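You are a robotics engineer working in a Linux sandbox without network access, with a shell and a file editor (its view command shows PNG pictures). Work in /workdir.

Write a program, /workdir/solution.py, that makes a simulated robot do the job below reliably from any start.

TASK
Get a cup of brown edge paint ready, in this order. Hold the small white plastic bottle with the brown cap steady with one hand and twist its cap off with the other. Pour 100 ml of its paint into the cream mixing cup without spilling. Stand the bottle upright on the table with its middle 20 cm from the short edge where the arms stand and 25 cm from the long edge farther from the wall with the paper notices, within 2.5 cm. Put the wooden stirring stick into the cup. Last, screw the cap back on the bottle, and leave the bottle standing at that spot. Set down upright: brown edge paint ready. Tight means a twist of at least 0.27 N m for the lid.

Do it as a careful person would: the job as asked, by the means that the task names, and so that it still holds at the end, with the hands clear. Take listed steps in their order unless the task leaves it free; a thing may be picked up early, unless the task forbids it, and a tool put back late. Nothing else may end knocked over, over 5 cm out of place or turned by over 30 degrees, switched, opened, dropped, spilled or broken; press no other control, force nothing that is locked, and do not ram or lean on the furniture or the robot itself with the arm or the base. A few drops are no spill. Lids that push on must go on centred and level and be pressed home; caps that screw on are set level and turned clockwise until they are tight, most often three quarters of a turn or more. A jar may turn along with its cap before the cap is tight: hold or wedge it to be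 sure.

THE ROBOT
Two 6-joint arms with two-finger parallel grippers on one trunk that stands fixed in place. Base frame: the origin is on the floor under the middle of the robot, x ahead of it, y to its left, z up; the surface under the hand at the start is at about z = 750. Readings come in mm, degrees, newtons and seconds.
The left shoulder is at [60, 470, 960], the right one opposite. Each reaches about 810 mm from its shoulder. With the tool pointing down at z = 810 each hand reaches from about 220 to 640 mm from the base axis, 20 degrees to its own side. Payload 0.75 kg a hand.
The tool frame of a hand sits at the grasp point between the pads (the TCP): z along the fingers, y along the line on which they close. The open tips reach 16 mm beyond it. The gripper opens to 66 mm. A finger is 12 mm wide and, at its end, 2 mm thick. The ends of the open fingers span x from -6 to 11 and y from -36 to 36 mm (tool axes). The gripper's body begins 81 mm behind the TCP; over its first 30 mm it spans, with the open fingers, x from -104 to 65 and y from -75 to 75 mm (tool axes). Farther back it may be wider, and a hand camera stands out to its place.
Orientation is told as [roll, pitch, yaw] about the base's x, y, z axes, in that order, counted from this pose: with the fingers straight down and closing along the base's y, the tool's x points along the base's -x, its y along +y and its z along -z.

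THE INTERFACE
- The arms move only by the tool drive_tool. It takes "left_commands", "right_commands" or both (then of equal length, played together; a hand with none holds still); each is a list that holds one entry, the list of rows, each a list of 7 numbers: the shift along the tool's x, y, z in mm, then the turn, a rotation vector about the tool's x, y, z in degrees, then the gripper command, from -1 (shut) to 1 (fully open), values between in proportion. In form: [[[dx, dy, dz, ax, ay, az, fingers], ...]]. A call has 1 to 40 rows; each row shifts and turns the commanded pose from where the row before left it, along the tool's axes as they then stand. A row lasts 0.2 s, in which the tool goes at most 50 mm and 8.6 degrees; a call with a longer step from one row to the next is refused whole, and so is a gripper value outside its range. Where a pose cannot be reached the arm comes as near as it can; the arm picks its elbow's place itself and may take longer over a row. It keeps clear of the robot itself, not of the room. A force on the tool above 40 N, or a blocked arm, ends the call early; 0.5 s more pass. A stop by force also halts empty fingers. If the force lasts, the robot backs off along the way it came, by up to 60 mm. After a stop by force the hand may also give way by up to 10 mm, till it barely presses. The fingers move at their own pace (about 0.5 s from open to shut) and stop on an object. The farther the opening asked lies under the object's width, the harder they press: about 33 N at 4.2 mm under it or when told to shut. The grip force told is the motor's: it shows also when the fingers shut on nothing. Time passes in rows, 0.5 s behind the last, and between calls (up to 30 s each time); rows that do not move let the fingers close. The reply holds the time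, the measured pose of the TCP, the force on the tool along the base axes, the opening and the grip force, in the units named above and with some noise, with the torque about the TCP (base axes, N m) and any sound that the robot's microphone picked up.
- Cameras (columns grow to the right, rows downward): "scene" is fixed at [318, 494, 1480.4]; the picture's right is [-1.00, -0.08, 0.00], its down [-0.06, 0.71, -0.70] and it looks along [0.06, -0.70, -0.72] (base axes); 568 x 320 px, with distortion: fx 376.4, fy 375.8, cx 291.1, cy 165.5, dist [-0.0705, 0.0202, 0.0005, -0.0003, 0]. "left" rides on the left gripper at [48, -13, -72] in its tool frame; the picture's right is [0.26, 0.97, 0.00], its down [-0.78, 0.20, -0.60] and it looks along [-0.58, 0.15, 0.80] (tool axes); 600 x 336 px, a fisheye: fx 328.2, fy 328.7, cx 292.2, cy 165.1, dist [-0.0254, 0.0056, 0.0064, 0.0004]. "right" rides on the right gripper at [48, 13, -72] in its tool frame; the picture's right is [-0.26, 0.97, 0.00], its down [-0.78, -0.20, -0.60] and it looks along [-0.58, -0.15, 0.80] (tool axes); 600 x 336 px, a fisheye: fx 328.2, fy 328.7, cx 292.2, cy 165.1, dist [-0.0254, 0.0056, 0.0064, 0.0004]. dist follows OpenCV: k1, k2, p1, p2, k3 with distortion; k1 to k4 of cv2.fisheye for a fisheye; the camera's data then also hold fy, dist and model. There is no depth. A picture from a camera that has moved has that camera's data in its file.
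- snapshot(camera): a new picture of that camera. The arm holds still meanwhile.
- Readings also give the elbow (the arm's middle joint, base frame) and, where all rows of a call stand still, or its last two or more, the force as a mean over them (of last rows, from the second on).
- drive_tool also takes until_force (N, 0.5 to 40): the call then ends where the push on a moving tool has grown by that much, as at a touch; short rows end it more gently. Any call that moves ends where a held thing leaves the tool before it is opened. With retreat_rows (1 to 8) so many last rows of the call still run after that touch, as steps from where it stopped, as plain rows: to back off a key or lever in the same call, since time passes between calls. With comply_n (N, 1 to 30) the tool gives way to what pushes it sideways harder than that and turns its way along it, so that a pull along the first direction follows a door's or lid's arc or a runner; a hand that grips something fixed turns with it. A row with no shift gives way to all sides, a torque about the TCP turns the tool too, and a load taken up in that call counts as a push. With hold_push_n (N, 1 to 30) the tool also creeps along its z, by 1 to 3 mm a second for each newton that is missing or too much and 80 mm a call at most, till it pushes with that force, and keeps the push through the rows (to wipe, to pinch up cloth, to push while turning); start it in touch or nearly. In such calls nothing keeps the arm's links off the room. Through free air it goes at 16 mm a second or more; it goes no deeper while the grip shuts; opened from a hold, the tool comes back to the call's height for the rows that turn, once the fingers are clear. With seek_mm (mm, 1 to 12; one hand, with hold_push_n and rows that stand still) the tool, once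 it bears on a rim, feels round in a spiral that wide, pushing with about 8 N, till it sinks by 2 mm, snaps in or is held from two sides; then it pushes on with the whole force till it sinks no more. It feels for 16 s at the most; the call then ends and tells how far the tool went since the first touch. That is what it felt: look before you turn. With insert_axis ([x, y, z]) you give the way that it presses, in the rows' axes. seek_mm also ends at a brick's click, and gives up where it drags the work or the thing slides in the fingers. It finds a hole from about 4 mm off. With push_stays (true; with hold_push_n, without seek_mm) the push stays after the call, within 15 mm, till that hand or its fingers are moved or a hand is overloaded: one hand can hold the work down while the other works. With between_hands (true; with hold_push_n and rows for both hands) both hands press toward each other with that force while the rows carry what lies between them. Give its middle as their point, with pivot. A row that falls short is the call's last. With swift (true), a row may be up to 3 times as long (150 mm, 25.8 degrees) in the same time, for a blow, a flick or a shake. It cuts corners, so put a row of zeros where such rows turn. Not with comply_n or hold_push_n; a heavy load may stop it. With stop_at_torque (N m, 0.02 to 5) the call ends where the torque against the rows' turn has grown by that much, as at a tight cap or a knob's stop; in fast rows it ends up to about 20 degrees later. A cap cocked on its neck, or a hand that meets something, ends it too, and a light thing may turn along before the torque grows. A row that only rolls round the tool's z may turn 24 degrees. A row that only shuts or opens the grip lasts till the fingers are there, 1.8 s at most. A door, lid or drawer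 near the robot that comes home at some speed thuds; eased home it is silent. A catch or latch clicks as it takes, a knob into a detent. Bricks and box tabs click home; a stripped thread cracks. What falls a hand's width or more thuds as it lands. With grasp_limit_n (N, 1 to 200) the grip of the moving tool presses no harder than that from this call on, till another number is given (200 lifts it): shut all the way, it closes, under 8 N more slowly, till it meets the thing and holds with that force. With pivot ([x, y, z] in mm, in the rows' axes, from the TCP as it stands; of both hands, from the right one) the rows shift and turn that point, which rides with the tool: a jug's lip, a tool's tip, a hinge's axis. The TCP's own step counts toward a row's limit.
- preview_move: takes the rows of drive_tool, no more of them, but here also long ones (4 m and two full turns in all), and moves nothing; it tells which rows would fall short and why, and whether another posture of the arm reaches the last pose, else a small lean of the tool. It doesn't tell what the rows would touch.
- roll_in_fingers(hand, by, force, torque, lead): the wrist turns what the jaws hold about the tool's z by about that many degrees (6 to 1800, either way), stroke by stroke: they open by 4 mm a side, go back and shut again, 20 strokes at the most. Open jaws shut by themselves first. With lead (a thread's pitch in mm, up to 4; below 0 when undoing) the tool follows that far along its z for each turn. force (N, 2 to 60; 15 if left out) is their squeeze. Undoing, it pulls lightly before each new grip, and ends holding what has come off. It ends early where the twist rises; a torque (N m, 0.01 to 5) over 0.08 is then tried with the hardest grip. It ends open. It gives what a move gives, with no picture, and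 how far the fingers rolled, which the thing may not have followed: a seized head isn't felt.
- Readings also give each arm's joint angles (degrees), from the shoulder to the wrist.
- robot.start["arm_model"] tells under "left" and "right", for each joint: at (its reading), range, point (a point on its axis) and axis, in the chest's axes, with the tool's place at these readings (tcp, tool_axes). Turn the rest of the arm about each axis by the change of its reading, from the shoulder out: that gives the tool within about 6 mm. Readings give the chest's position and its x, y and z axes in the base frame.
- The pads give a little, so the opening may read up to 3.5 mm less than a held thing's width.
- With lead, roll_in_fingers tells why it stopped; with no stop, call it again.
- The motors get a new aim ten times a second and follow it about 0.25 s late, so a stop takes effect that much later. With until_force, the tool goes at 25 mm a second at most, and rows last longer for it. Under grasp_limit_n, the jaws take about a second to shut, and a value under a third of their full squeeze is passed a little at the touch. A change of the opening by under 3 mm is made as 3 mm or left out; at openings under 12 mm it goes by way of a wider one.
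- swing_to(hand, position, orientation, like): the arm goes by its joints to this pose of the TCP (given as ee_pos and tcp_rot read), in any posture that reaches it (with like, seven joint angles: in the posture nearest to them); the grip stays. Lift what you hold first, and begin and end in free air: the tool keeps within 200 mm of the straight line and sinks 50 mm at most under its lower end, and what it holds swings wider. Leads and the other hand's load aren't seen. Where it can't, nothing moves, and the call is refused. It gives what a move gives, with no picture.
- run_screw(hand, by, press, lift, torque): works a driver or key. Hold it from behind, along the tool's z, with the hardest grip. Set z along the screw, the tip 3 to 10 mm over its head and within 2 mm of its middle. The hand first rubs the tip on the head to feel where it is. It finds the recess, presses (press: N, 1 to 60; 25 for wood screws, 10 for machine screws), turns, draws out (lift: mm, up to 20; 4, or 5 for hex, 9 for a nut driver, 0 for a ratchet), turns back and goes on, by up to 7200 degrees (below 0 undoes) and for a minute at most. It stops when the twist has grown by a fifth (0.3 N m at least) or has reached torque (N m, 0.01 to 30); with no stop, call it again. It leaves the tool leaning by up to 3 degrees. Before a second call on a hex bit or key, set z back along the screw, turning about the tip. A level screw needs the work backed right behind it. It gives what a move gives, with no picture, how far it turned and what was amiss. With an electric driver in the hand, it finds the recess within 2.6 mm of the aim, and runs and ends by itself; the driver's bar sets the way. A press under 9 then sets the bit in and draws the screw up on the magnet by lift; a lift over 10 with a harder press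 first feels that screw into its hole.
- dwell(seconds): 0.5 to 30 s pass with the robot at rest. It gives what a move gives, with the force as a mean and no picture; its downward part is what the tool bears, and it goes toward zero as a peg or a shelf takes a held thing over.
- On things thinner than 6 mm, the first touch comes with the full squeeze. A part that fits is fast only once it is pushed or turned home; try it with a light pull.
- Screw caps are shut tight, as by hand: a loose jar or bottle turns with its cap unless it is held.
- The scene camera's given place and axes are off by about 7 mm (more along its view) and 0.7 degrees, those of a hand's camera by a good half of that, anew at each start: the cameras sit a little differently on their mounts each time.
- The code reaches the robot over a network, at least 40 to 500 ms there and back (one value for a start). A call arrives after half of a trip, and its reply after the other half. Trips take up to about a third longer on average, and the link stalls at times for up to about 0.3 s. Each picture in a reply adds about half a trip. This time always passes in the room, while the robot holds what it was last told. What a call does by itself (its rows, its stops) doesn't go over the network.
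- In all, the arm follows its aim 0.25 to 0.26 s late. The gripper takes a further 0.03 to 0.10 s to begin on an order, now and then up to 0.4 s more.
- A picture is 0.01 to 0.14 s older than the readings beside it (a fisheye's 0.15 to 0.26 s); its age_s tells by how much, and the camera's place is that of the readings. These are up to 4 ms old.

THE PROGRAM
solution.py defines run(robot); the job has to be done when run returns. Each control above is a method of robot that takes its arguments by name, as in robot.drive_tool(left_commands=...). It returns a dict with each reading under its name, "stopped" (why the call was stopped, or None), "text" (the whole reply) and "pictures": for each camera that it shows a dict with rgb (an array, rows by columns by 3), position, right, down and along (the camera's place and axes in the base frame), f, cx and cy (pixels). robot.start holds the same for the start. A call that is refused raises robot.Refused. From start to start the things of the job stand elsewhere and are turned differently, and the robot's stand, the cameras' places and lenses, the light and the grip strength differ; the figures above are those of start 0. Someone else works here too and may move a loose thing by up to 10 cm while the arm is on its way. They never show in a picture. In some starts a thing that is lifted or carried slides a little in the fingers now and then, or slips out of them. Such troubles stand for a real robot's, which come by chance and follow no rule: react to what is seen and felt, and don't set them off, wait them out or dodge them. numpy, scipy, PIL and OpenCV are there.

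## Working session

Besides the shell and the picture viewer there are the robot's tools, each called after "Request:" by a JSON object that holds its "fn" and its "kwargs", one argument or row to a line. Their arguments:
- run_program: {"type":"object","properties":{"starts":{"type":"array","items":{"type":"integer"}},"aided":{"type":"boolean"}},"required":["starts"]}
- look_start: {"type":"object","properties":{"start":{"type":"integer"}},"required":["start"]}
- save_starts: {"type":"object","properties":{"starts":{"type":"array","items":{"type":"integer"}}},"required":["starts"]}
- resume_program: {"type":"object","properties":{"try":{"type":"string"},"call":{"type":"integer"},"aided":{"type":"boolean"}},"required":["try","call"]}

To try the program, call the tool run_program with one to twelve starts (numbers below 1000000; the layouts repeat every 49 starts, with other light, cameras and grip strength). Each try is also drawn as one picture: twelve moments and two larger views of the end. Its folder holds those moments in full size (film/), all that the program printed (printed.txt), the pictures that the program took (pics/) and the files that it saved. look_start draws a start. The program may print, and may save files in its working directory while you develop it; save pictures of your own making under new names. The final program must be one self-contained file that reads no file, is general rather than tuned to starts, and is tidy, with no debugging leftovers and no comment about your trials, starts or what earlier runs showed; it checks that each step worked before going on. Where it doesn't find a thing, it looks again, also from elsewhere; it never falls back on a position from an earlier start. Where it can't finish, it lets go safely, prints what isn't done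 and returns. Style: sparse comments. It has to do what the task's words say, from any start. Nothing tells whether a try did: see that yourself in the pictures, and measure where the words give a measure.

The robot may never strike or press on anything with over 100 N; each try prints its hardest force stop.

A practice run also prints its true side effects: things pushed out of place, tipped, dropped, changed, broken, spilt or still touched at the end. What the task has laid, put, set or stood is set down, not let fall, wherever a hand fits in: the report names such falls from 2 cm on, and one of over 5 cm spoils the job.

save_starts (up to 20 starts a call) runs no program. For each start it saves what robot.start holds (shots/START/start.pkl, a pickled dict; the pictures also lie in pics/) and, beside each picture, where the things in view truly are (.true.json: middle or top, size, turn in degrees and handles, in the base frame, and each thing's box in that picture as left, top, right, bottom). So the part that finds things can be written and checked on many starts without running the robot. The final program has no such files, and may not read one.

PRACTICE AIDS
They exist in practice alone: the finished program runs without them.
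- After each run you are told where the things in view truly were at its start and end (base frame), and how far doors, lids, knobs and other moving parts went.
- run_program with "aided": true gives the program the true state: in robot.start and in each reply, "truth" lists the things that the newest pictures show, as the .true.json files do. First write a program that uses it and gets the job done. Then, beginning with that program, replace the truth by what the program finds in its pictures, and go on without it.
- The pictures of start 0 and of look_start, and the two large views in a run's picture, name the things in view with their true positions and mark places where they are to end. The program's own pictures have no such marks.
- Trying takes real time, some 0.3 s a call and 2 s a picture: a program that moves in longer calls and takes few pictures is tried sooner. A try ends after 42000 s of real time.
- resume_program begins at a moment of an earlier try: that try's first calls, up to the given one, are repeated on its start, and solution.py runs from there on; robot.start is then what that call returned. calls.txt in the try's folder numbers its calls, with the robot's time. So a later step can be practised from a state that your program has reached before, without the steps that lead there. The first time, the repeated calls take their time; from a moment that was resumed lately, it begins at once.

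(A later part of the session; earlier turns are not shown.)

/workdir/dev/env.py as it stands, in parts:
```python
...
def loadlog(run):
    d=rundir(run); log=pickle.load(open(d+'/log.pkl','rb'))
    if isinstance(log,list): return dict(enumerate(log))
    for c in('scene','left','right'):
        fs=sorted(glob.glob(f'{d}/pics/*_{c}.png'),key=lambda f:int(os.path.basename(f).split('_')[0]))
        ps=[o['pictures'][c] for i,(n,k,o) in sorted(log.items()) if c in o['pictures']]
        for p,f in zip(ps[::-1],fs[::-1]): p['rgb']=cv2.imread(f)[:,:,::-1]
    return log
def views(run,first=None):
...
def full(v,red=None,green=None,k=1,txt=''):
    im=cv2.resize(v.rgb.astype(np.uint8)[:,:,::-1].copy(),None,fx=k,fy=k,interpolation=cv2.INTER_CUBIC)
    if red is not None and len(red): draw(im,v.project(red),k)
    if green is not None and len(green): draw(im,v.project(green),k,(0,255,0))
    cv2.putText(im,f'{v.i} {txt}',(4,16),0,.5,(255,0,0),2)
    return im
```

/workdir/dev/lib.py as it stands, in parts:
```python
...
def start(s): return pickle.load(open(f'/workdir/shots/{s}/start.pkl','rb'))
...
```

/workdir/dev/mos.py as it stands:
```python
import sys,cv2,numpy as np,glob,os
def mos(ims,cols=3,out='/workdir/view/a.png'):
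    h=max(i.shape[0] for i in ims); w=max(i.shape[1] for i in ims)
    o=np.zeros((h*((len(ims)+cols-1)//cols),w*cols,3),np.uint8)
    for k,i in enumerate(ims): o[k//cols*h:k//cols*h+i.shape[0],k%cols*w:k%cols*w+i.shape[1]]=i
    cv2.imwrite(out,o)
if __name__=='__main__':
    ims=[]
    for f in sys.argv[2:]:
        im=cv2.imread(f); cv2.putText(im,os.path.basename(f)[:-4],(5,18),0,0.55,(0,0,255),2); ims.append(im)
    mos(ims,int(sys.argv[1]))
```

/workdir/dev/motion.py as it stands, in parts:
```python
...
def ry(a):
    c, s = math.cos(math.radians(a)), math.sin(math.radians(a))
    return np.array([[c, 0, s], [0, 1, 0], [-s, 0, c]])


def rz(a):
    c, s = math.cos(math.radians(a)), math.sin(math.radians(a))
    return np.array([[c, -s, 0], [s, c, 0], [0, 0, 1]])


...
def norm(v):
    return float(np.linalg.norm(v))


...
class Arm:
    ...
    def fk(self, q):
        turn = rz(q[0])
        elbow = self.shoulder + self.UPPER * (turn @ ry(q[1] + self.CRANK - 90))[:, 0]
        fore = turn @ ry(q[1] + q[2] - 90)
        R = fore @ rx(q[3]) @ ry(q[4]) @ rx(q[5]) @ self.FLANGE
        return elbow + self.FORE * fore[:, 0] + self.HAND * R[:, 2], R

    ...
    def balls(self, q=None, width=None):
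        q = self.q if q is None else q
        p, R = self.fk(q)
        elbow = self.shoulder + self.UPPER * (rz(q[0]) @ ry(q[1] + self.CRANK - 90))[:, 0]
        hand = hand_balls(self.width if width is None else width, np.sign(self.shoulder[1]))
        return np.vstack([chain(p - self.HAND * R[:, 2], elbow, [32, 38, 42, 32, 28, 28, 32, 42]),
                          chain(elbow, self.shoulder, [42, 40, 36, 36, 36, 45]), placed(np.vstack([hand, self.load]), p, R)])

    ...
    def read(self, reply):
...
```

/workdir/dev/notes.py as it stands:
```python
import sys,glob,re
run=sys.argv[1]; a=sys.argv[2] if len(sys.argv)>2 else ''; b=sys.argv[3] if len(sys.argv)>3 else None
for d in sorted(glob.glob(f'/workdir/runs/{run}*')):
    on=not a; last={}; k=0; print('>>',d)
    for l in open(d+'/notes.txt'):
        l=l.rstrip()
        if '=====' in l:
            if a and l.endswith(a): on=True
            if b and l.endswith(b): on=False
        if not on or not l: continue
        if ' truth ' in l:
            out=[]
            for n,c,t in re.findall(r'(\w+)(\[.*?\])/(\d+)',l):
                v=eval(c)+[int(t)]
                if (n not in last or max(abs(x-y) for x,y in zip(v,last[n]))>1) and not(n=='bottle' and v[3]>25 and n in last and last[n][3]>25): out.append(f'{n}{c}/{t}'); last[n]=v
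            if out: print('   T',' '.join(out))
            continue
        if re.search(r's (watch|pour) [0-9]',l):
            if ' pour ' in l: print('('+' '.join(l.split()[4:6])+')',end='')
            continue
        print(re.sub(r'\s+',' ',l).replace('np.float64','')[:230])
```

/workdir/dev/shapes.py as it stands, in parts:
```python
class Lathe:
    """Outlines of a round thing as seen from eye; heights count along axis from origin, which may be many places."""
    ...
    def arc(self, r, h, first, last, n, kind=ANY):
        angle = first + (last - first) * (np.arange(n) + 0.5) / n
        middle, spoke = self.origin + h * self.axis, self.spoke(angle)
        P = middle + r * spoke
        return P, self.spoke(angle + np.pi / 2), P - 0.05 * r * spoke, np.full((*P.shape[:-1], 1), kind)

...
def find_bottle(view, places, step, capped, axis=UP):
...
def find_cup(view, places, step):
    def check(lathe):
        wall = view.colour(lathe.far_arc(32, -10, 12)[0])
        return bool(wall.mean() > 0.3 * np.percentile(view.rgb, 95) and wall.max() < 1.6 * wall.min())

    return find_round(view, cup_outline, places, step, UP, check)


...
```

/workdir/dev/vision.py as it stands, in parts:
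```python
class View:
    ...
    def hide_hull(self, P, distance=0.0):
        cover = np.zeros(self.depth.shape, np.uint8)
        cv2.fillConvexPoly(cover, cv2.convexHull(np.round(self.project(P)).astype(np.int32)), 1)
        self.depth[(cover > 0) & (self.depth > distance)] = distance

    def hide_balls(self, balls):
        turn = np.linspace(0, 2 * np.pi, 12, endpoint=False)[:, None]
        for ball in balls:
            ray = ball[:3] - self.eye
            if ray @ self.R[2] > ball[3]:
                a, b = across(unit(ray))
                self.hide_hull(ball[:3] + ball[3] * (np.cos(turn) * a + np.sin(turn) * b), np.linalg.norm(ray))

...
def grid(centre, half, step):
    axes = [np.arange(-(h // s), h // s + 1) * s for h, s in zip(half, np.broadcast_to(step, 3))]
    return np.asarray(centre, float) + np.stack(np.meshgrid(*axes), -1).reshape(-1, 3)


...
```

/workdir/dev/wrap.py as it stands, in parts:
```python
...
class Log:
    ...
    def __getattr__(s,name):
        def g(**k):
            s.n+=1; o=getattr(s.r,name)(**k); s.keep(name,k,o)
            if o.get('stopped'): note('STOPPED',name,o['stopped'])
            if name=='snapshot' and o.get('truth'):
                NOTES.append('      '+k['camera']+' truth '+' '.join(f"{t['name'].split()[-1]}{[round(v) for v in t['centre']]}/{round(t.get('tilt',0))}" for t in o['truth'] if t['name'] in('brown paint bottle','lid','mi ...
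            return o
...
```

```bash
cd /workdir; python dev/notes.py 020_start17 align_cap | cut -c1-150 | head -50; python dev/notes.py 020_start3 seat_cap | cut -c1-100 | awk 'NR<14 || NR%6==0'
```

```text
>> /workdir/runs/020_start17
#228 268s ===== align_cap
#228 268s plan the bottle's mouth 9 gap 40 [ 48. 33. 74. 0. 73. -160.]
   T bottle[379, -98, 824]/0 cup[493, -109, 795]/0 stick[509, -112, 819]/59 lid[390, -93, 955]/4
#231 280s cap in hand [-0.41 -0.52 5.42 -1.29 0.37] 32 46
#232 280s sight right [ 384.17 -111.38 899. ] [-0.66 -1.93] 0.69 tool [-15. 4.01 60.86]
#232 280s off [-11.02 -13.45 -19.88]
   T lid[379, -106, 937]/6
#238 285s sight right [ 381.47 -104.77 896.02] [-1.08 4.06] 0.84 tool [-1.48 -4.35 45.05]
#238 285s off [ -2.82 6.27 -26.25]
   T lid[377, -99, 909]/2
#245 291s sight right [ 384.48 -101.64 897.88] [-0.35 4.35] 0.78 tool [ 2.66 -1.4 16.22]
#245 291s off [2.49 2.7 2.3 ]
   T lid[379, -96, 912]/1
#249 294s sight right [ 384.99 -100.99 898.54] [-0.25 4.25] 0.78 tool [-1.06 0.03 18.45]
#249 294s off [-0.2 -0.66 -0.04]
#249 294s ===== seat_cap
#250 297s pressed 7.12 [ 8.4 8.8 21.8]
#252 315s sought 6.11 [2.2, 4.2, -0.9] None
   T lid[387, -88, 906]/1
#253 315s -> False
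#253 315s ===== tighten
#254 320s STOPPED drive_tool stopped in row 11 (right hand): the torque grew by the amount asked; the commanded pose is now the measured one
#254 320s twist 43.2 -0.06 7.13 None
#255 324s STOPPED drive_tool stopped in row 9 (right hand): the torque grew by the amount asked; the commanded pose is now the measured one
#255 324s twist 82.75 -0.04 7.88 None
#256 336s twist 232.17 0.06 7.81 None
#257 343s twist 321.24 0.1 7.91 None
#261 351s twist 322.24 0.01 10.05 None
#263 369s twist 471.53 0.07 11.41 None
#267 377s twist 472.53 0.02 13.26 None
#269 393s twist 622.03 0.06 15.1 None
#273 401s twist 623.03 -0.02 16.96 None
#275 421s twist 772.5 0.02 19.1 None
#279 429s twist 773.5 -0.05 20.77 None
#281 446s twist 922.91 0.05 23.0 None
   T bottle[377, -97, 825]/2 lid[477, -66, 758]/180
#282 446s -> ((922.9053160853628), (0.09510072497384223))
#282 446s ===== leave
#286 456s plan carry the bottle 6 gap 40 [-60. 37. 113. -1. -46. 3.]
   T bottle[380, -96, 850]/2
#291 462s down 21 [ 1.9 1.5 -23.4]
#292 464s down 25 [ -0.2 -0.5 -24.8]
#293 465s down 29 [ -0.1 -0.9 -24.9]
   T bottle[383, -99, 824]/0
#299 480s cpu 13.08
>> /workdir/runs/020_start3
#239 246s ===== seat_cap
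#240 249s pressed -3.09 [3.3 4.5 8.5]
   T bottle[399, -145, 824]/0 cup[492, -7, 795]/0 stick[509, -12, 820]/60 lid[399, -146, 897]/1
#241 249s -> True
#241 249s ===== tighten
#242 258s twist 149.79 0.04 -4.92 None
#243 264s STOPPED drive_tool stopped in row 22 (right hand): the torque grew by the amount asked; th
#243 264s twist 251.51 -0.27 -5.78 None
#244 265s STOPPED drive_tool stopped in row 3 (right hand): the torque grew by the amount asked; the
#244 265s twist 253.58 -0.32 -5.78 None
#245 266s STOPPED drive_tool stopped in row 3 (right hand): the torque grew by the amount asked; the
#245 266s twist 255.72 -0.32 -5.78 None
#248 269s STOPPED drive_tool stopped in row 3 (right hand): the torque grew by the amount asked; the
#251 272s STOPPED drive_tool stopped in row 3 (right hand): the torque grew by the amount asked; the
#254 276s STOPPED drive_tool stopped in row 3 (right hand): the torque grew by the amount asked; the
#257 279s STOPPED drive_tool stopped in row 3 (right hand): the torque grew by the amount asked; the
#260 282s STOPPED drive_tool stopped in row 3 (right hand): the torque grew by the amount asked; the
#263 285s STOPPED drive_tool stopped in row 3 (right hand): the torque grew by the amount asked; the
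#266 288s STOPPED drive_tool stopped in row 3 (right hand): the torque grew by the amount asked; the
#269 291s STOPPED drive_tool stopped in row 3 (right hand): the torque grew by the amount asked; the
#272 294s STOPPED drive_tool stopped in row 3 (right hand): the torque grew by the amount asked; the
#275 298s STOPPED drive_tool stopped in row 3 (right hand): the torque grew by the amount asked; the
#278 301s STOPPED drive_tool stopped in row 3 (right hand): the torque grew by the amount asked; the
#281 304s STOPPED drive_tool stopped in row 3 (right hand): the torque grew by the amount asked; the
#284 307s STOPPED drive_tool stopped in row 3 (right hand): the torque grew by the amount asked; the
#287 310s STOPPED drive_tool stopped in row 3 (right hand): the torque grew by the amount asked; the
#290 313s STOPPED drive_tool stopped in row 3 (right hand): the torque grew by the amount asked; the
#293 316s STOPPED drive_tool stopped in row 3 (right hand): the torque grew by the amount asked; the
#296 319s STOPPED drive_tool stopped in row 3 (right hand): the torque grew by the amount asked; the
#299 322s STOPPED drive_tool stopped in row 3 (right hand): the torque grew by the amount asked; the
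#302 325s STOPPED drive_tool stopped in row 3 (right hand): the torque grew by the amount asked; the
#305 328s STOPPED drive_tool stopped in row 3 (right hand): the torque grew by the amount asked; the
#308 331s STOPPED drive_tool stopped in row 3 (right hand): the torque grew by the amount asked; the
#311 334s STOPPED drive_tool stopped in row 3 (right hand): the torque grew by the amount asked; the
#314 337s STOPPED drive_tool stopped in row 3 (right hand): the torque grew by the amount asked; the
   T bottle[367, -150, 824]/0 lid[367, -150, 893]/0
```

```bash
cd /workdir; python dev/notes.py 020_start13 hold_bottle pour| cut -c1-120 | grep -v plan | head -24; python dev/notes.py 020_start13 stand_bottle regrip| cut -c1-130 | head -60;  cat > /tmp/a.py <<'E'
PARTS=['motion','body','vision','shapes']; exec(open('/workdir/dev/env.py').read())
V=views('020_start7'); W=views('020_start13'); X=views('020_start17')
print([i for i in W if 170<i<290])
mos([full(V[8]),full(W[185]),full(X[159]),full(X[249])],2)
E
python /tmp/a.py
```

```text
>> /workdir/runs/020_start13
#6 6s ===== hold_bottle
   T bottle[368, -91, 824]/0 cup[514, 28, 795]/0 stick[250, -113, 752]/0 lid[368, -91, 893]/0
#8 9s sight right [363.75 -89.48 899.12] [ 1.04 -2.44] 0.9 tool [ 0.43 7.23 70.83]
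#9 9s bias [-0.86 7.18 0. ] True
#13 20s sight left [392.87 -74.86 883.76] [ 7.66 -3.2 ] 0.6 tool [-37.37 36.86 81.36]
#14 20s cup shift False [ 0.06 -0.12 -0. ]
#16 22s sight left [397.13 -79.86 888.46] [ 7.98 -0.44] 0.66 tool [-70.62 8.95 77.97]
#17 22s cup shift False [ 0.04 -0.04 -0. ]
#19 25s sight left [396.06 -81.01 889.44] [ 8.41 -0.77] 0.63 tool [-65.75 -0.84 66.23]
#20 25s bias [31.68 15.71 0. ] True
#23 28s sight left [393.54 -81.94 891.03] [7.59 0.15] 0.65 tool [-73.89 -2.43 30.61]
#25 30s sight left [392.13 -82.81 892.03] [7.83 0.5 ] 0.69 tool [-77.17 -2.06 4.97]
#31 36s closed left 50.1
#32 36s ===== uncap
   T bottle[370, -90, 824]/0 lid[370, -90, 894]/0
#34 41s sight right [367.85 -85.4 900.5 ] [ 1.4 -3.03] 0.92 tool [ -5.72 -27.77 60.36]
#40 46s sight right [368. -87.81 901.76] [ 2.45 -2.43] 0.85 tool [-3. 1.16 35.42]
#48 54s sight right [368.54 -86.61 901.89] [4.17 1.39] 0.73 tool [ 2.91 -0.1 0.84]
#56 60s sight right [368.45 -86.76 901.53] [ 4.32 -1.43] 0.71 tool [-1.08 -1.78 4.84]
#64 66s sight right [368.52 -87.17 900.96] [ 4.78 -1.33] 0.77 tool [-1. 0.67 4.25]
#67 69s sight right [369.88 -86.08 903.78] [ 2.39 -1.83] 0.83 tool [ 2.55 -2.59 70.64]
#75 77s sight right [369.12 -86.45 901.88] [ 2.71 -2.04] 0.86 tool [-2.19 -0.91 38.91]
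#78 80s sight right [368.54 -87.15 901.37] [ 2.83 -2.02] 0.75 tool [-1.2 -1.26 2.43]
>> /workdir/runs/020_start13
#171 173s ===== stand_bottle
   T bottle[440, -27, 858]/1 cup[518, 27, 795]/0 stick[250, -113, 752]/0 lid[225, -444, 996]/5
#173 180s cup shift False [ 4.83 -0.93 0. ]
#173 180s plan carry the bottle 25 gap 40 [-68. 42. 103. -25. -43. 7.]
   T bottle[376, -135, 840]/1 lid[223, -444, 995]/5
#180 191s down 21 [ 1.3 0.2 -16. ]
   T bottle[376, -136, 824]/0
#185 196s sight left [ 398.86 -125.13 886.11] [8.19 0.55] 0.77 tool [-49.87 -0.59 69.23]
#185 196s spot [ 395.12 -129.98 898. ] [ 398.86 -125.13 886.11]
#185 196s ===== take_stick
#186 196s seek stick False [ 276.43 -104.25 92.26]
#187 198s plan the stick 14 gap 32 [-66. 47. 75. -8. 44. 27.]
#189 203s stick True [ 257.19 -116.44 98.84] [0.21 0.68]
#193 207s stick True [257.56 -90.58 98.9 ] [0.26 0.73]
#200 215s down 12 [ -0.4 -1.2 -12. ] [-5. 9. 5.]
#201 216s down 16 [ 0.5 -1.5 -13.3] [-4. 7. 8.]
#202 218s down 20 [ 0.4 -1.5 -13.4] [-4. 7. 7.]
#204 219s stick width 0.0
#208 226s plan the stick 33 gap 10 [-68. 43. 83. -5. 39. 16.]
   T stick[252, -113, 752]/0
#210 226s stick True [ 259.71 -110.56 97.62] [0.25 0.78]
#217 233s stick True [261.24 -95.99 97.72] [0.28 0.95]
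#224 241s down 12 [ 0.6 -0.9 -11.3] [-6. 15. 5.]
#225 242s down 16 [ 0.6 -0.4 -12.9] [0. 0. 8.]
#227 244s stick width 0.0
#231 250s plan the stick 29 gap 14 [-68. 44. 81. -6. 41. 18.]
#233 251s stick True [ 258.69 -104.06 97.55] [0.24 0.77]
#238 256s stick True [262.01 -90.69 97.81] [0.29 0.63]
#241 260s down 12 [ -0.2 2.9 -13.1] [ 2. -5. 6.]
#242 262s down 16 [ 0.6 -1. -12.8] [-3. 10. 7.]
#244 264s stick width 0.0
#248 270s plan the stick 29 gap 14 [-68. 43. 82. -6. 40. 19.]
   T stick[256, -114, 752]/0
#250 271s stick True [260.48 -92.04 96.36] [0.26 0.94]
#257 278s stick True [266.12 -93.2 96.63] [0.28 0.45]
#263 284s down 12 [ -1. 3.1 -12.7] [ 1. -5. 5.]
#264 286s down 16 [ 0.1 1. -14.9] [-5. 15. 6.]
#265 287s down 20 [ 0.7 0.3 -15.3] [-6. 18. 12.]
#267 289s stick width 12.8
#268 292s ===== dip_stick
   T stick[253, -112, 822]/2
#269 292s cup shift False [ 0.29 -0.22 -0. ]
#269 292s plan the cup 24 gap 21 [-56. 50. 71. 84. 54. 64.]
   T stick[539, 32, 943]/85
#271 298s cup shift False [-0.04 0.13 0. ]
   T stick[535, 29, 829]/84
   T stick[534, 29, 819]/59
#286 316s handle Sighting(place=([527.14, 39.37, 841.66]), axis=([-0.01, 0.08, 1. ]), share=(0.8414634146341463)) [581.66 49.81 88
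#286 316s -> True
[173, 179, 185, 186, 189, 193, 210, 217, 233, 238, 250, 257, 269, 271, 272, 279, 286, 289]
```

View /workdir/view/a.png

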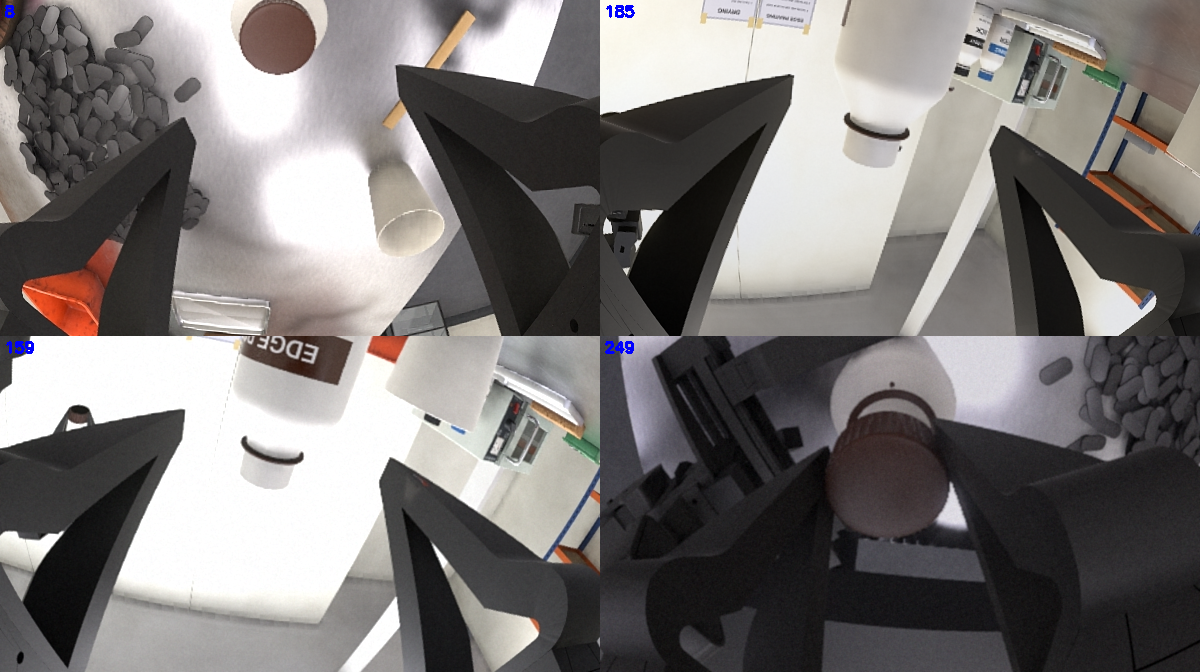

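```bash
cd /workdir; cat > dev/cal1.py <<'E'
PARTS=['motion','body','vision','shapes']; exec(open('/workdir/dev/env.py').read())
def collect(run):
    V=views(run); log=loadlog(run); st=log[0][2]
    class F: start=st
    A={n:Arm(F,n) for n in('left','right')}; obs=[]; grasp={'left':0,'right':0}; was={}
    for i,v in V.items():
        T=v.truth
        for n,a in A.items(): a.read(v.last)
        for n,name,w in(('left','brown paint bottle',(48,53)),('right','lid',(30,33)),('left','stirring stick',(11,15))):
            held=w[0]<A[n].width<w[1] and v.last[n+'_gripper_force']>10
            if held and not was.get(name): grasp[n]+=1
            was[name]=held
            if held and name in T: obs.append((n,'held',i,A[n].q.copy(),(name,grasp[n]),np.array(T[name]['centre'],float)))
        if v.cam=='scene': continue
        a=A[v.cam]
        if v.cam=='right' and 30<a.width<33:
            L=Lathe(a.p+5.5*a.R[:,2],a.R[:,2],v.eye); v.hide_hull(np.vstack([L.arc(17.5,h,0,6.28,20)[0] for h in(-8.5,8.5)]))
        v.hide_balls(a.other.balls() if a.other else A['left' if v.cam=='right' else 'right'].balls())
        b=T.get('brown paint bottle')
        if b and b['centre'][2]<825.5 and b['tilt']<1.5:
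            m=np.r_[b['centre'][:2],898.]; capped='lid' in T and abs(T['lid']['centre'][2]-893)<2
            f=find_bottle(v,grid(m,[36,36,16],4),4,capped)
            if f and f.share>0.6: obs.append((v.cam,'bottle',i,a.q.copy(),((f.place-a.p)@a.R,f.axis@a.R,(v.eye-a.p)@a.R),m))
        c=T.get('mixing cup')
        if c and (not obs or not any(o[1]=='cup' and o[0]==v.cam and np.abs(o[3]-a.q).max()<3 for o in obs)):
            m=np.r_[c['centre'][:2],840.]; f=find_cup(v,grid(m,[40,40,16],4),4)
            if f and f.share>0.75: obs.append((v.cam,'cup',i,a.q.copy(),((f.place-a.p)@a.R,f.axis@a.R,(v.eye-a.p)@a.R),m))
    return obs
pickle.dump({r:collect(r) for r in sys.argv[2:]},open(sys.argv[1],'wb'))
E
(python dev/cal1.py /tmp/o1.pkl 017 020_start3 & python dev/cal1.py /tmp/o2.pkl 020_start13 020_start17; wait)
cat > dev/cal2.py <<'E'
PARTS=['motion','body','vision','shapes']; exec(open('/workdir/dev/env.py').read())
from scipy.optimize import least_squares
D={}
for f in glob.glob('/tmp/o?.pkl'): D.update(pickle.load(open(f,'rb')))
class F: start=start(0)
A={n:Arm(F,n) for n in('left','right')}
def grav(a,q):
    def E(q):
        p,R=a.fk(q); el=a.shoulder+a.UPPER*(rz(q[0])@ry(q[1]+a.CRANK-90))[:,0]; w=p-200*R[:,2]
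        return 9.81e-3*(1.5*el[2]+0.8*w[2]+1.0*(p+R@[-12,0,-105])[2])
    return np.array([(E(q+d)-E(q-d))/np.radians(2) for d in np.eye(6)])
mode=sys.argv[1]
for run,obs in sorted(D.items()):
  for n in('left','right'):
    O=[o for o in obs if o[0]==n]; K=[]
    for o in O:
        if not K or o[1]!=K[-1][1] or np.abs(o[3]-K[-1][3]).max()>4: K.append(o)
    O=K; keys=sorted({o[4] for o in O if o[1]=='held'}); G=[grav(A[n],o[3]) for o in O]
    def res(x,show=False):
        r=[x[:6]/3,x[6:12]/(1e-4 if mode=='c' else np.array([1e-4,.3,.3,1.5,1.5,3]) if mode=='g' else np.array([1e-4,1e-4,1e-4,2,2,2])),x[12:]/[[5,2,5] if k[0]!='stirring stick' else [99]*3 for k in keys][0][0]*0.01]
        for o,g in zip(O,G):
            p,R=A[n].fk(o[3]+x[:6]-x[6:12]*(np.tanh(g/0.03) if mode=='b' else g))
            if o[1]=='held': e=p+R@x[12+3*keys.index(o[4]):][:3]-o[5]; r.append(e/1.5); t=''
            else:
                e=p+R@o[4][0]-o[5]; t=np.degrees((R@o[4][1])[:2]); d=norm(o[4][0]-o[4][2]); r+=[e/(1+d/120),t/1.5]
            if show: print('    ',o[1],o[2],o[3].round(),e.round(1),t)
        return np.concatenate(r)
    s=least_squares(res,np.zeros(12+3*len(keys)),loss='soft_l1')
    print(run,n,len(O),'cost',round(s.cost,1),'dq',s.x[:6],'sag',s.x[7:12]*(mode!='c'))
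    if len(sys.argv)>2 and sys.argv[2] in run and sys.argv[3]==n: res(s.x,True); print(s.x[12:])
E
for m in c g b; do echo $m; python dev/cal2.py $m; done
```

```text
c
017 left 30 cost 24.4 dq [ 0.26  0.02 -0.05 -1.48 -0.84  1.13] sag [ 0. -0. -0. -0.  0.]
017 right 29 cost 14.2 dq [-0.85 -0.14  0.24  1.64  0.61 -1.26] sag [-0. -0. -0. -0. -0.]
020_start13 left 29 cost 18.9 dq [-1.41  0.07  0.48  2.73 -3.06  5.29] sag [-0.  0. -0. -0.  0.]
020_start13 right 23 cost 16.5 dq [ 0.84  0.5  -0.27 -2.91  0.52 -2.38] sag [-0. -0. -0. -0. -0.]
020_start17 left 31 cost 21.0 dq [-1.03 -0.91  1.55  1.11 -3.07 -2.24] sag [-0. -0. -0.  0. -0.]
020_start17 right 24 cost 15.9 dq [-0.67 -1.    1.75  3.3  -2.63  2.37] sag [ 0.  0.  0. -0. -0.]
020_start3 left 30 cost 15.9 dq [-0.3   0.37  0.16  1.29 -1.44  0.93] sag [ 0. -0. -0. -0.  0.]
020_start3 right 21 cost 9.5 dq [-0.   -0.4   1.02  0.6  -1.47  1.47] sag [ 0. -0.  0.  0. -0.]
g
017 left 30 cost 23.8 dq [ 0.29 -0.13  0.23 -1.37 -0.64  1.05] sag [ 0.02 -0.07 -0.52 -0.51  0.12]
017 right 29 cost 13.5 dq [-0.83  0.18 -0.18  1.56  0.74 -1.42] sag [-0.02  0.05 -0.62 -0.71 -0.05]
020_start13 left 29 cost 17.8 dq [-1.43  0.64  0.61  2.61 -2.76  5.29] sag [-0.02 -0.08 -0.27 -0.81  0.01]
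020_start13 right 23 cost 15.8 dq [ 0.84  0.6  -0.62 -2.94  0.63 -2.4 ] sag [-0.    0.04 -0.57 -0.75 -0.03]
020_start17 left 31 cost 19.5 dq [-1.    0.03  1.51  1.28 -3.01 -2.35] sag [-0.06 -0.01 -1.25 -0.53 -0.09]
020_start17 right 24 cost 15.0 dq [-0.66 -1.94  2.38  3.3  -2.91  2.6 ] sag [ 0.06 -0.07  0.65 -0.27 -0.05]
020_start3 left 30 cost 14.7 dq [-0.34  0.06  0.69  1.17 -1.28  0.78] sag [ 0.05 -0.16 -0.24 -0.88  0.11]
020_start3 right 21 cost 9.3 dq [-0.02 -0.73  1.68  0.62 -1.56  1.5 ] sag [ 0.02 -0.11  0.04  0.39 -0.01]
b
017 left 30 cost 23.8 dq [ 0.26  0.07  0.02 -1.76 -0.91  1.15] sag [ 0.    0.   -0.4  -0.15  1.09]
017 right 29 cost 12.9 dq [-0.82 -0.06  0.12  1.55  0.61 -0.92] sag [-0.    0.   -0.12 -0.21 -0.54]
020_start13 left 29 cost 16.6 dq [-1.45  0.42  0.32  2.66 -3.2   5.25] sag [ 0.    0.   -0.35 -0.64  0.01]
020_start13 right 23 cost 15.4 dq [ 0.8   0.61 -0.43 -2.89  0.61 -2.4 ] sag [ 0.   -0.   -0.12 -0.18 -0.24]
020_start17 left 31 cost 20.6 dq [-1.01 -0.88  1.59  1.28 -3.15 -2.24] sag [-0.    0.   -0.29 -0.05 -0.67]
020_start17 right 24 cost 15.6 dq [-0.65 -1.02  1.77  3.23 -2.68  2.67] sag [-0.    0.    0.1  -0.05 -0.69]
020_start3 left 30 cost 15.1 dq [-0.32  0.57  0.06  1.2  -1.51  0.9 ] sag [ 0.    0.   -0.07 -0.38  0.24]
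020_start3 right 21 cost 9.4 dq [-0.01 -0.44  1.1   0.6  -1.52  1.47] sag [-0.    0.   -0.05  0.04 -0.08]
```

```bash
cd /workdir; ls; ls dev; wc -l dev/*.py; cat dev/build.sh; cat dev/motion.py
```

```text
dev
pics
runs
shots
solution.py
start0
view
an1.py
base.py
body.py
build.sh
cal1.py
cal2.py
ed.py
env.py
fing.py
finish.py
job.py
lib.py
logw.py
lst.py
m2.py
mock.py
mos.py
motion.py
notes.py
old
ov.py
plan.py
pr.sh
shapes.py
steps.py
t1.py
t2.py
t3.py
t4.py
t5.py
t6.py
t7.py
t8.py
t9.py
vision.py
wrap.py
x3.py
x4.py
x5.py
x6.py
    14 dev/an1.py
    62 dev/base.py
    40 dev/body.py
    29 dev/cal1.py
    30 dev/cal2.py
     5 dev/ed.py
    43 dev/env.py
    63 dev/fing.py
   204 dev/finish.py
   167 dev/job.py
    27 dev/lib.py
    28 dev/logw.py
    12 dev/lst.py
    10 dev/m2.py
    46 dev/mock.py
    11 dev/mos.py
   278 dev/motion.py
    21 dev/notes.py
    19 dev/ov.py
    91 dev/plan.py
   283 dev/shapes.py
   363 dev/steps.py
    10 dev/t1.py
    18 dev/t2.py
     9 dev/t3.py
    32 dev/t4.py
    16 dev/t5.py
    17 dev/t6.py
    26 dev/t7.py
    16 dev/t8.py
    19 dev/t9.py
   155 dev/vision.py
    44 dev/wrap.py
    34 dev/x3.py
    56 dev/x4.py
    39 dev/x5.py
    15 dev/x6.py
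  2352 total
cd /workdir; cat dev/{motion,body,vision,shapes,plan,job,steps,finish,wrap}.py > solution.py
[ -n "$1" ] && sed -i "s/^RESUME=None/RESUME=('$1','$2','${3:-$2}')/" solution.py
python -c "import ast;ast.parse(open('solution.py').read())"
import collections
import itertools
import math

import cv2
import numpy as np

UP = np.array([0.0, 0.0, 1.0])
DOWN = np.diag([-1.0, 1.0, -1.0])


def rot(v):
    return cv2.Rodrigues(np.radians(np.asarray(v, float)))[0]


def rotvec(R):
    w = np.array([R[2, 1] - R[1, 2], R[0, 2] - R[2, 0], R[1, 0] - R[0, 1]]) / 2
    s, c = np.linalg.norm(w), (np.trace(R) - 1) / 2
    if s < 1e-4 and c < 0:
        return np.degrees(cv2.Rodrigues(R)[0].ravel())
    return w * math.degrees(math.atan2(s, c)) / max(s, 1e-12)


def rx(a):
    c, s = math.cos(math.radians(a)), math.sin(math.radians(a))
    return np.array([[1, 0, 0], [0, c, -s], [0, s, c]])


def ry(a):
    c, s = math.cos(math.radians(a)), math.sin(math.radians(a))
    return np.array([[c, 0, s], [0, 1, 0], [-s, 0, c]])


def rz(a):
    c, s = math.cos(math.radians(a)), math.sin(math.radians(a))
    return np.array([[c, -s, 0], [s, c, 0], [0, 0, 1]])


def unit(v):
    v = np.asarray(v, float)
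    return v / np.maximum(np.linalg.norm(v, axis=-1, keepdims=True), 1e-12)


def norm(v):
    return float(np.linalg.norm(v))


def between(a, b):
    """The least turn that takes direction a to direction b."""
    w = np.cross(a, b)
    return rot(unit(w) * math.degrees(math.atan2(norm(w), a @ b)))


def bearing(v):
    return math.degrees(math.atan2(v[1], v[0]))


def aim(heading, pitch, roll=0.0):
    """Tool axes with z toward heading, pitched down, and the camera underneath."""
    return rz(heading) @ ry(pitch - 90) @ DOWN @ rz(roll)


def wrap(a):
    return (a + 180.0) % 360.0 - 180.0


class Stuck(Exception):
    pass


class Arm:
    FLANGE = np.array([[0.0, 0, 1], [0, 1, 0], [-1, 0, 0]])
    UPPER, FORE, HAND, CRANK = 305.9, 300.0, 200.0, 11.31
    LOW = np.array([-172.0, -100, 16, -172, -102, -172])
    HIGH = np.array([172.0, 68, 170, 172, 123, 172])
    LAG = np.array([[-0.15, -0.55, -0.65, -0.25, 0.05, -0.25], [0.15, 1.6, 0.35, 0.25, 0.5, 0.25]])
    SPREAD = np.array([0.25, 1.1, 0.5, 0.3, 0.5, 0.3])
    FINE = np.array([0.05, 0.07, 0.1, 0.2, 0.2, 0.2])

    def __init__(self, robot, name):
        self.robot, self.name = robot, name
        self.sign = np.array([-1, 1, 1, -1, 1, -1]) if name == "left" else np.ones(6)
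        self.shoulder = np.array([60.0, 470.0 if name == "left" else -470.0, 960.0])
        self.fingers, self.lag = 1.0, self.LAG.copy()
        self.other, self.holds, self.load, self.skew = None, None, np.zeros((0, 4)), np.eye(3)
        self.read(robot.start)
        self.resync()

    def fk(self, q):
        turn = rz(q[0])
        elbow = self.shoulder + self.UPPER * (turn @ ry(q[1] + self.CRANK - 90))[:, 0]
        fore = turn @ ry(q[1] + q[2] - 90)
        R = fore @ rx(q[3]) @ ry(q[4]) @ rx(q[5]) @ self.FLANGE
        return elbow + self.FORE * fore[:, 0] + self.HAND * R[:, 2], R

    def ik(self, p, R, near, limits=True):
        d = p - self.HAND * R[:, 2] - self.shoulder
        flat, far = math.hypot(d[0], d[1]), np.linalg.norm(d)
        c = (far**2 - self.UPPER**2 - self.FORE**2) / (2 * self.UPPER * self.FORE)
        if abs(c) > 1 and limits:
            return None
        bend = math.acos(max(-1, min(1, c)))
        rise = math.atan2(d[2], flat) + math.atan2(self.FORE * math.sin(bend), self.UPPER + self.FORE * math.cos(bend))
        arm = [math.degrees(math.atan2(d[1], d[0])), 90 - self.CRANK - math.degrees(rise), math.degrees(bend) + self.CRANK]
        W = (rz(arm[0]) @ ry(arm[1] + arm[2] - 90)).T @ R @ self.FLANGE.T
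        b = math.degrees(math.acos(max(-1, min(1, W[0, 0]))))
        a, c = math.degrees(math.atan2(W[1, 0], -W[2, 0])), math.degrees(math.atan2(W[0, 1], W[0, 2]))
        best = None
        for wrist in ((a, b, c), (a + 180, -b, c + 180)):
            q = np.array([*arm, *wrist])
            q[[3, 5]] = near[[3, 5]] + wrap(q[[3, 5]] - near[[3, 5]])
            if best is None or np.abs(q - near)[3:].sum() < np.abs(best - near)[3:].sum():
                best = q
        if limits and ((best < self.LOW).any() or (best > self.HIGH).any()):
            return None
        return best

    def balls(self, q=None, width=None):
        q = self.q if q is None else q
        p, R = self.fk(q)
        elbow = self.shoulder + self.UPPER * (rz(q[0]) @ ry(q[1] + self.CRANK - 90))[:, 0]
        hand = hand_balls(self.width if width is None else width, np.sign(self.shoulder[1]))
        return np.vstack([chain(p - self.HAND * R[:, 2], elbow, [32, 38, 42, 32, 28, 28, 32, 42]),
                          chain(elbow, self.shoulder, [42, 40, 36, 36, 36, 45]), placed(np.vstack([hand, self.load]), p, R)])

    def strain(self, path):
        """A cost for nearing a straight wrist, a straight elbow or a joint's end."""
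        q = np.array(path)
        ends = np.maximum(0, 9 - np.minimum(q - self.LOW, self.HIGH - q)).sum(1)
        return float((np.maximum(0, 22 - np.abs(q[:, 4])) + 0.6 * np.maximum(0, 45 - q[:, 2]) + 2 * ends).max())

    def traces(self, poses, start):
        """Joint paths through the poses: onward from start, or else one for each posture of the wrist."""
        firsts = [start]
        if start is None:
            q = self.ik(*poses[0], np.zeros(6), limits=False)
            firsts = [wrap(q), wrap(q * [1, 1, 1, 1, -1, 1] + [0, 0, 0, 180, 0, 180])]
        for q in firsts:
            path = []
            for p, R in poses:
                q, last = self.ik(p, R, q), q
                if q is None or np.abs(q - last).max() > 70:
                    break
                path.append(q)
            else:
                yield path

    def detours(self, q):
        """Joint paths to q, more or less raised, on which the wrist is only straightened while it does not turn."""
        if self.goal[4] * q[4] > 200 or np.abs(q - self.goal)[[3, 5]].max() < 25:
            yield [self.goal, q]
        for raised in itertools.product((0, 12, 25, 40), repeat=2):
            ends = np.array([self.goal, q]) - np.outer(raised, [0, 1, 0, 0, 0, 0])
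            side, spare = np.sign(ends[:, 4]), np.maximum(np.abs(ends[:, 4]) - 20, 0)
            ends[:, 1], ends[:, 4] = np.maximum(ends[:, 1], -70), side * (20 + spare)
            if side[0] == side[1]:
                yield [self.goal, *ends, q]
            for share in (spare[0] / max(spare.sum(), 1), 0, 1) if side[0] != side[1] else ():
                middle = np.tile(ends[0] + share * (ends[1] - ends[0]), (2, 1))
                middle[:, 4] = 20 * side
                yield [self.goal, ends[0], *middle, ends[1], q]

    def read(self, reply):
        n = self.name
        self.reply = reply
        roll, pitch, yaw = reply[n + "_tcp_rot"]
        self.p, self.R = np.array(reply[n + "_ee_pos"], float), rz(yaw) @ ry(pitch) @ rx(roll) @ DOWN
        self.joints = np.delete(np.array(reply[n + "_joint angles"], float), 2) * self.sign
        self.q = self.ik(self.p, self.R, self.joints, limits=False)
        self.width = reply[n + "_grip_width"]
        self.twist = -np.array(reply[n + "_torque"]) @ self.R[:, 2]
        self.force = np.array(reply.get(n + "_mean force", reply[n + "_ft_force"]), float)  #D

    def call(self, control, **arguments):
        reply = getattr(self.robot, control)(**arguments)
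        self.read(reply)
        self.other.read(reply)

    def resync(self):
        self.cmd, self.goal = self.q.copy(), self.q.copy()

    def rows(self, path):
        rows, last = [], self.cmd
        for q in path:
            (p, R), (p1, R1) = self.fk(last), self.fk(q)
            n = int(max(np.linalg.norm(p1 - p) / 46, np.linalg.norm(rotvec(R.T @ R1)) / 8.3)) + 1
            for between in np.linspace(last, q, n + 1)[1:]:
                p1, R1 = self.fk(between)
                rows.append([*map(float, R.T @ (p1 - p)), *map(float, rotvec(R.T @ R1)), float(self.fingers)])
                p, R = p1, R1
            last = q
        return rows

    def play(self, path, **options):
        """Run a path of joint commands; tells why it was stopped, if it was."""
        rows = self.rows(path)
        for i in range(0, len(rows), 40):
            self.call("drive_tool", **{self.name + "_commands": [rows[i:i + 40]]}, **options)
            if self.reply["stopped"]:
                self.resync()
                return self.reply["stopped"]
        self.cmd = np.array(path[-1])
        if np.abs(self.cmd - self.q).max() > 25:
            self.cmd, self.goal = [self.ik(*self.fk(q), self.q, limits=False) for q in (self.cmd, self.goal)]
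        return None

    def pace(self, points, speed, turn):
        """Resample a chain of joint positions into rows, easing in and out."""
        points = np.array(points)
        fine = np.vstack([np.linspace(a, b, max(2, int(np.abs(b - a).max() / 2) + 2))[:-1]
                          for a, b in zip(points, points[1:])] + [points[-1:]])
        poses = [self.fk(q) for q in fine]
        cost = [max(np.linalg.norm(b[0] - a[0]) / speed, np.linalg.norm(rotvec(a[1].T @ b[1])) / turn,
                    np.abs(qb - qa).max() / 9, 1e-6) for a, b, qa, qb in zip(poses, poses[1:], fine, fine[1:])]
        along = np.r_[0, np.cumsum(cost)]
        n = int(math.ceil(along[-1])) + (2 if along[-1] > 0.6 else 0)
        steps = np.minimum(np.minimum(np.arange(1, n + 1), np.arange(n, 0, -1)) / 2.5, 1)
        at = np.cumsum(steps) / steps.sum() * along[-1]
        return np.array([np.interp(at, along, fine[:, j]) for j in range(6)]).T

    def line(self, q, p, R):
        p0, R0 = self.fk(q)
        turn = rotvec(R0.T @ R)
        n = int(max(np.linalg.norm(p - p0) / 8, np.linalg.norm(turn) / 3)) + 1
        path = [q]
        for t in np.arange(1, n + 1) / n:
            q = self.ik(p0 + t * (p - p0), R0 @ rot(t * turn), q)
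            if q is None:
                return None
            path.append(q)
        return path

    def drive(self, path, free=True, **options):
        """Lead each joint by the lag that its friction causes, and in free air learn that lag."""
        at, command, way, commands = self.q, self.cmd, np.zeros(6), []
        turned = at
        for q in path:
            step = np.sign(q - at) * (np.abs(q - at) > self.FINE)
            turned = np.where(step * way < 0, at, turned)
            way, at = np.where(step != 0, step, way), np.where(step != 0, q, at)
            command = np.where(step > 0, q - self.lag[0], np.where(step < 0, q - self.lag[1], command))
            commands.append(command)
        self.goal = np.array(path[-1])
        stopped = self.play(commands, **options)
        if free and not stopped:
            short = at - self.q
            stuck = (self.q - turned) * way < 0.05
            change = np.where(stuck, way * np.maximum(np.abs(short), 0.08 * (self.LAG[1] - self.LAG[0])), 0.7 * short)
            self.lag = np.clip(self.lag - change * [way > 0, way < 0], self.LAG - self.SPREAD, self.LAG + self.SPREAD)
        return stopped

    def follow(self, points, speed=30.0, turn=6.0, **options):
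        return self.drive(self.pace([self.goal, *points], speed, turn), **options)

    def go(self, p, R=None, settle=0.0, **options):
        path = self.line(self.goal, np.asarray(p, float), self.fk(self.goal)[1] if R is None else R)
        if path is None:
            raise Stuck(f"the {self.name} hand cannot reach {np.round(p)}")
        stopped = self.follow(path[1:], **options)
        if settle and not stopped:
            self.settle(settle)
        return stopped

    def settle(self, tolerance=1.0, tries=5):
        p, R = self.fk(self.goal)
        for _ in range(tries):
            if np.linalg.norm(self.p - p) < tolerance and np.linalg.norm(rotvec(R.T @ self.R)) < 0.6 * tolerance:
                break
            self.drive([self.goal])

    def relax(self):
        """Command the middle of each joint's friction band, so that the arm does not creep."""
        self.play([self.q - self.lag.mean(0)])
        self.goal = self.q.copy()

    def grip(self, opening, rows=1, **options):
        self.fingers = float(np.clip(opening / 33.0 - 1, -1, 1))
        return self.play([self.cmd] * rows, **options)
```

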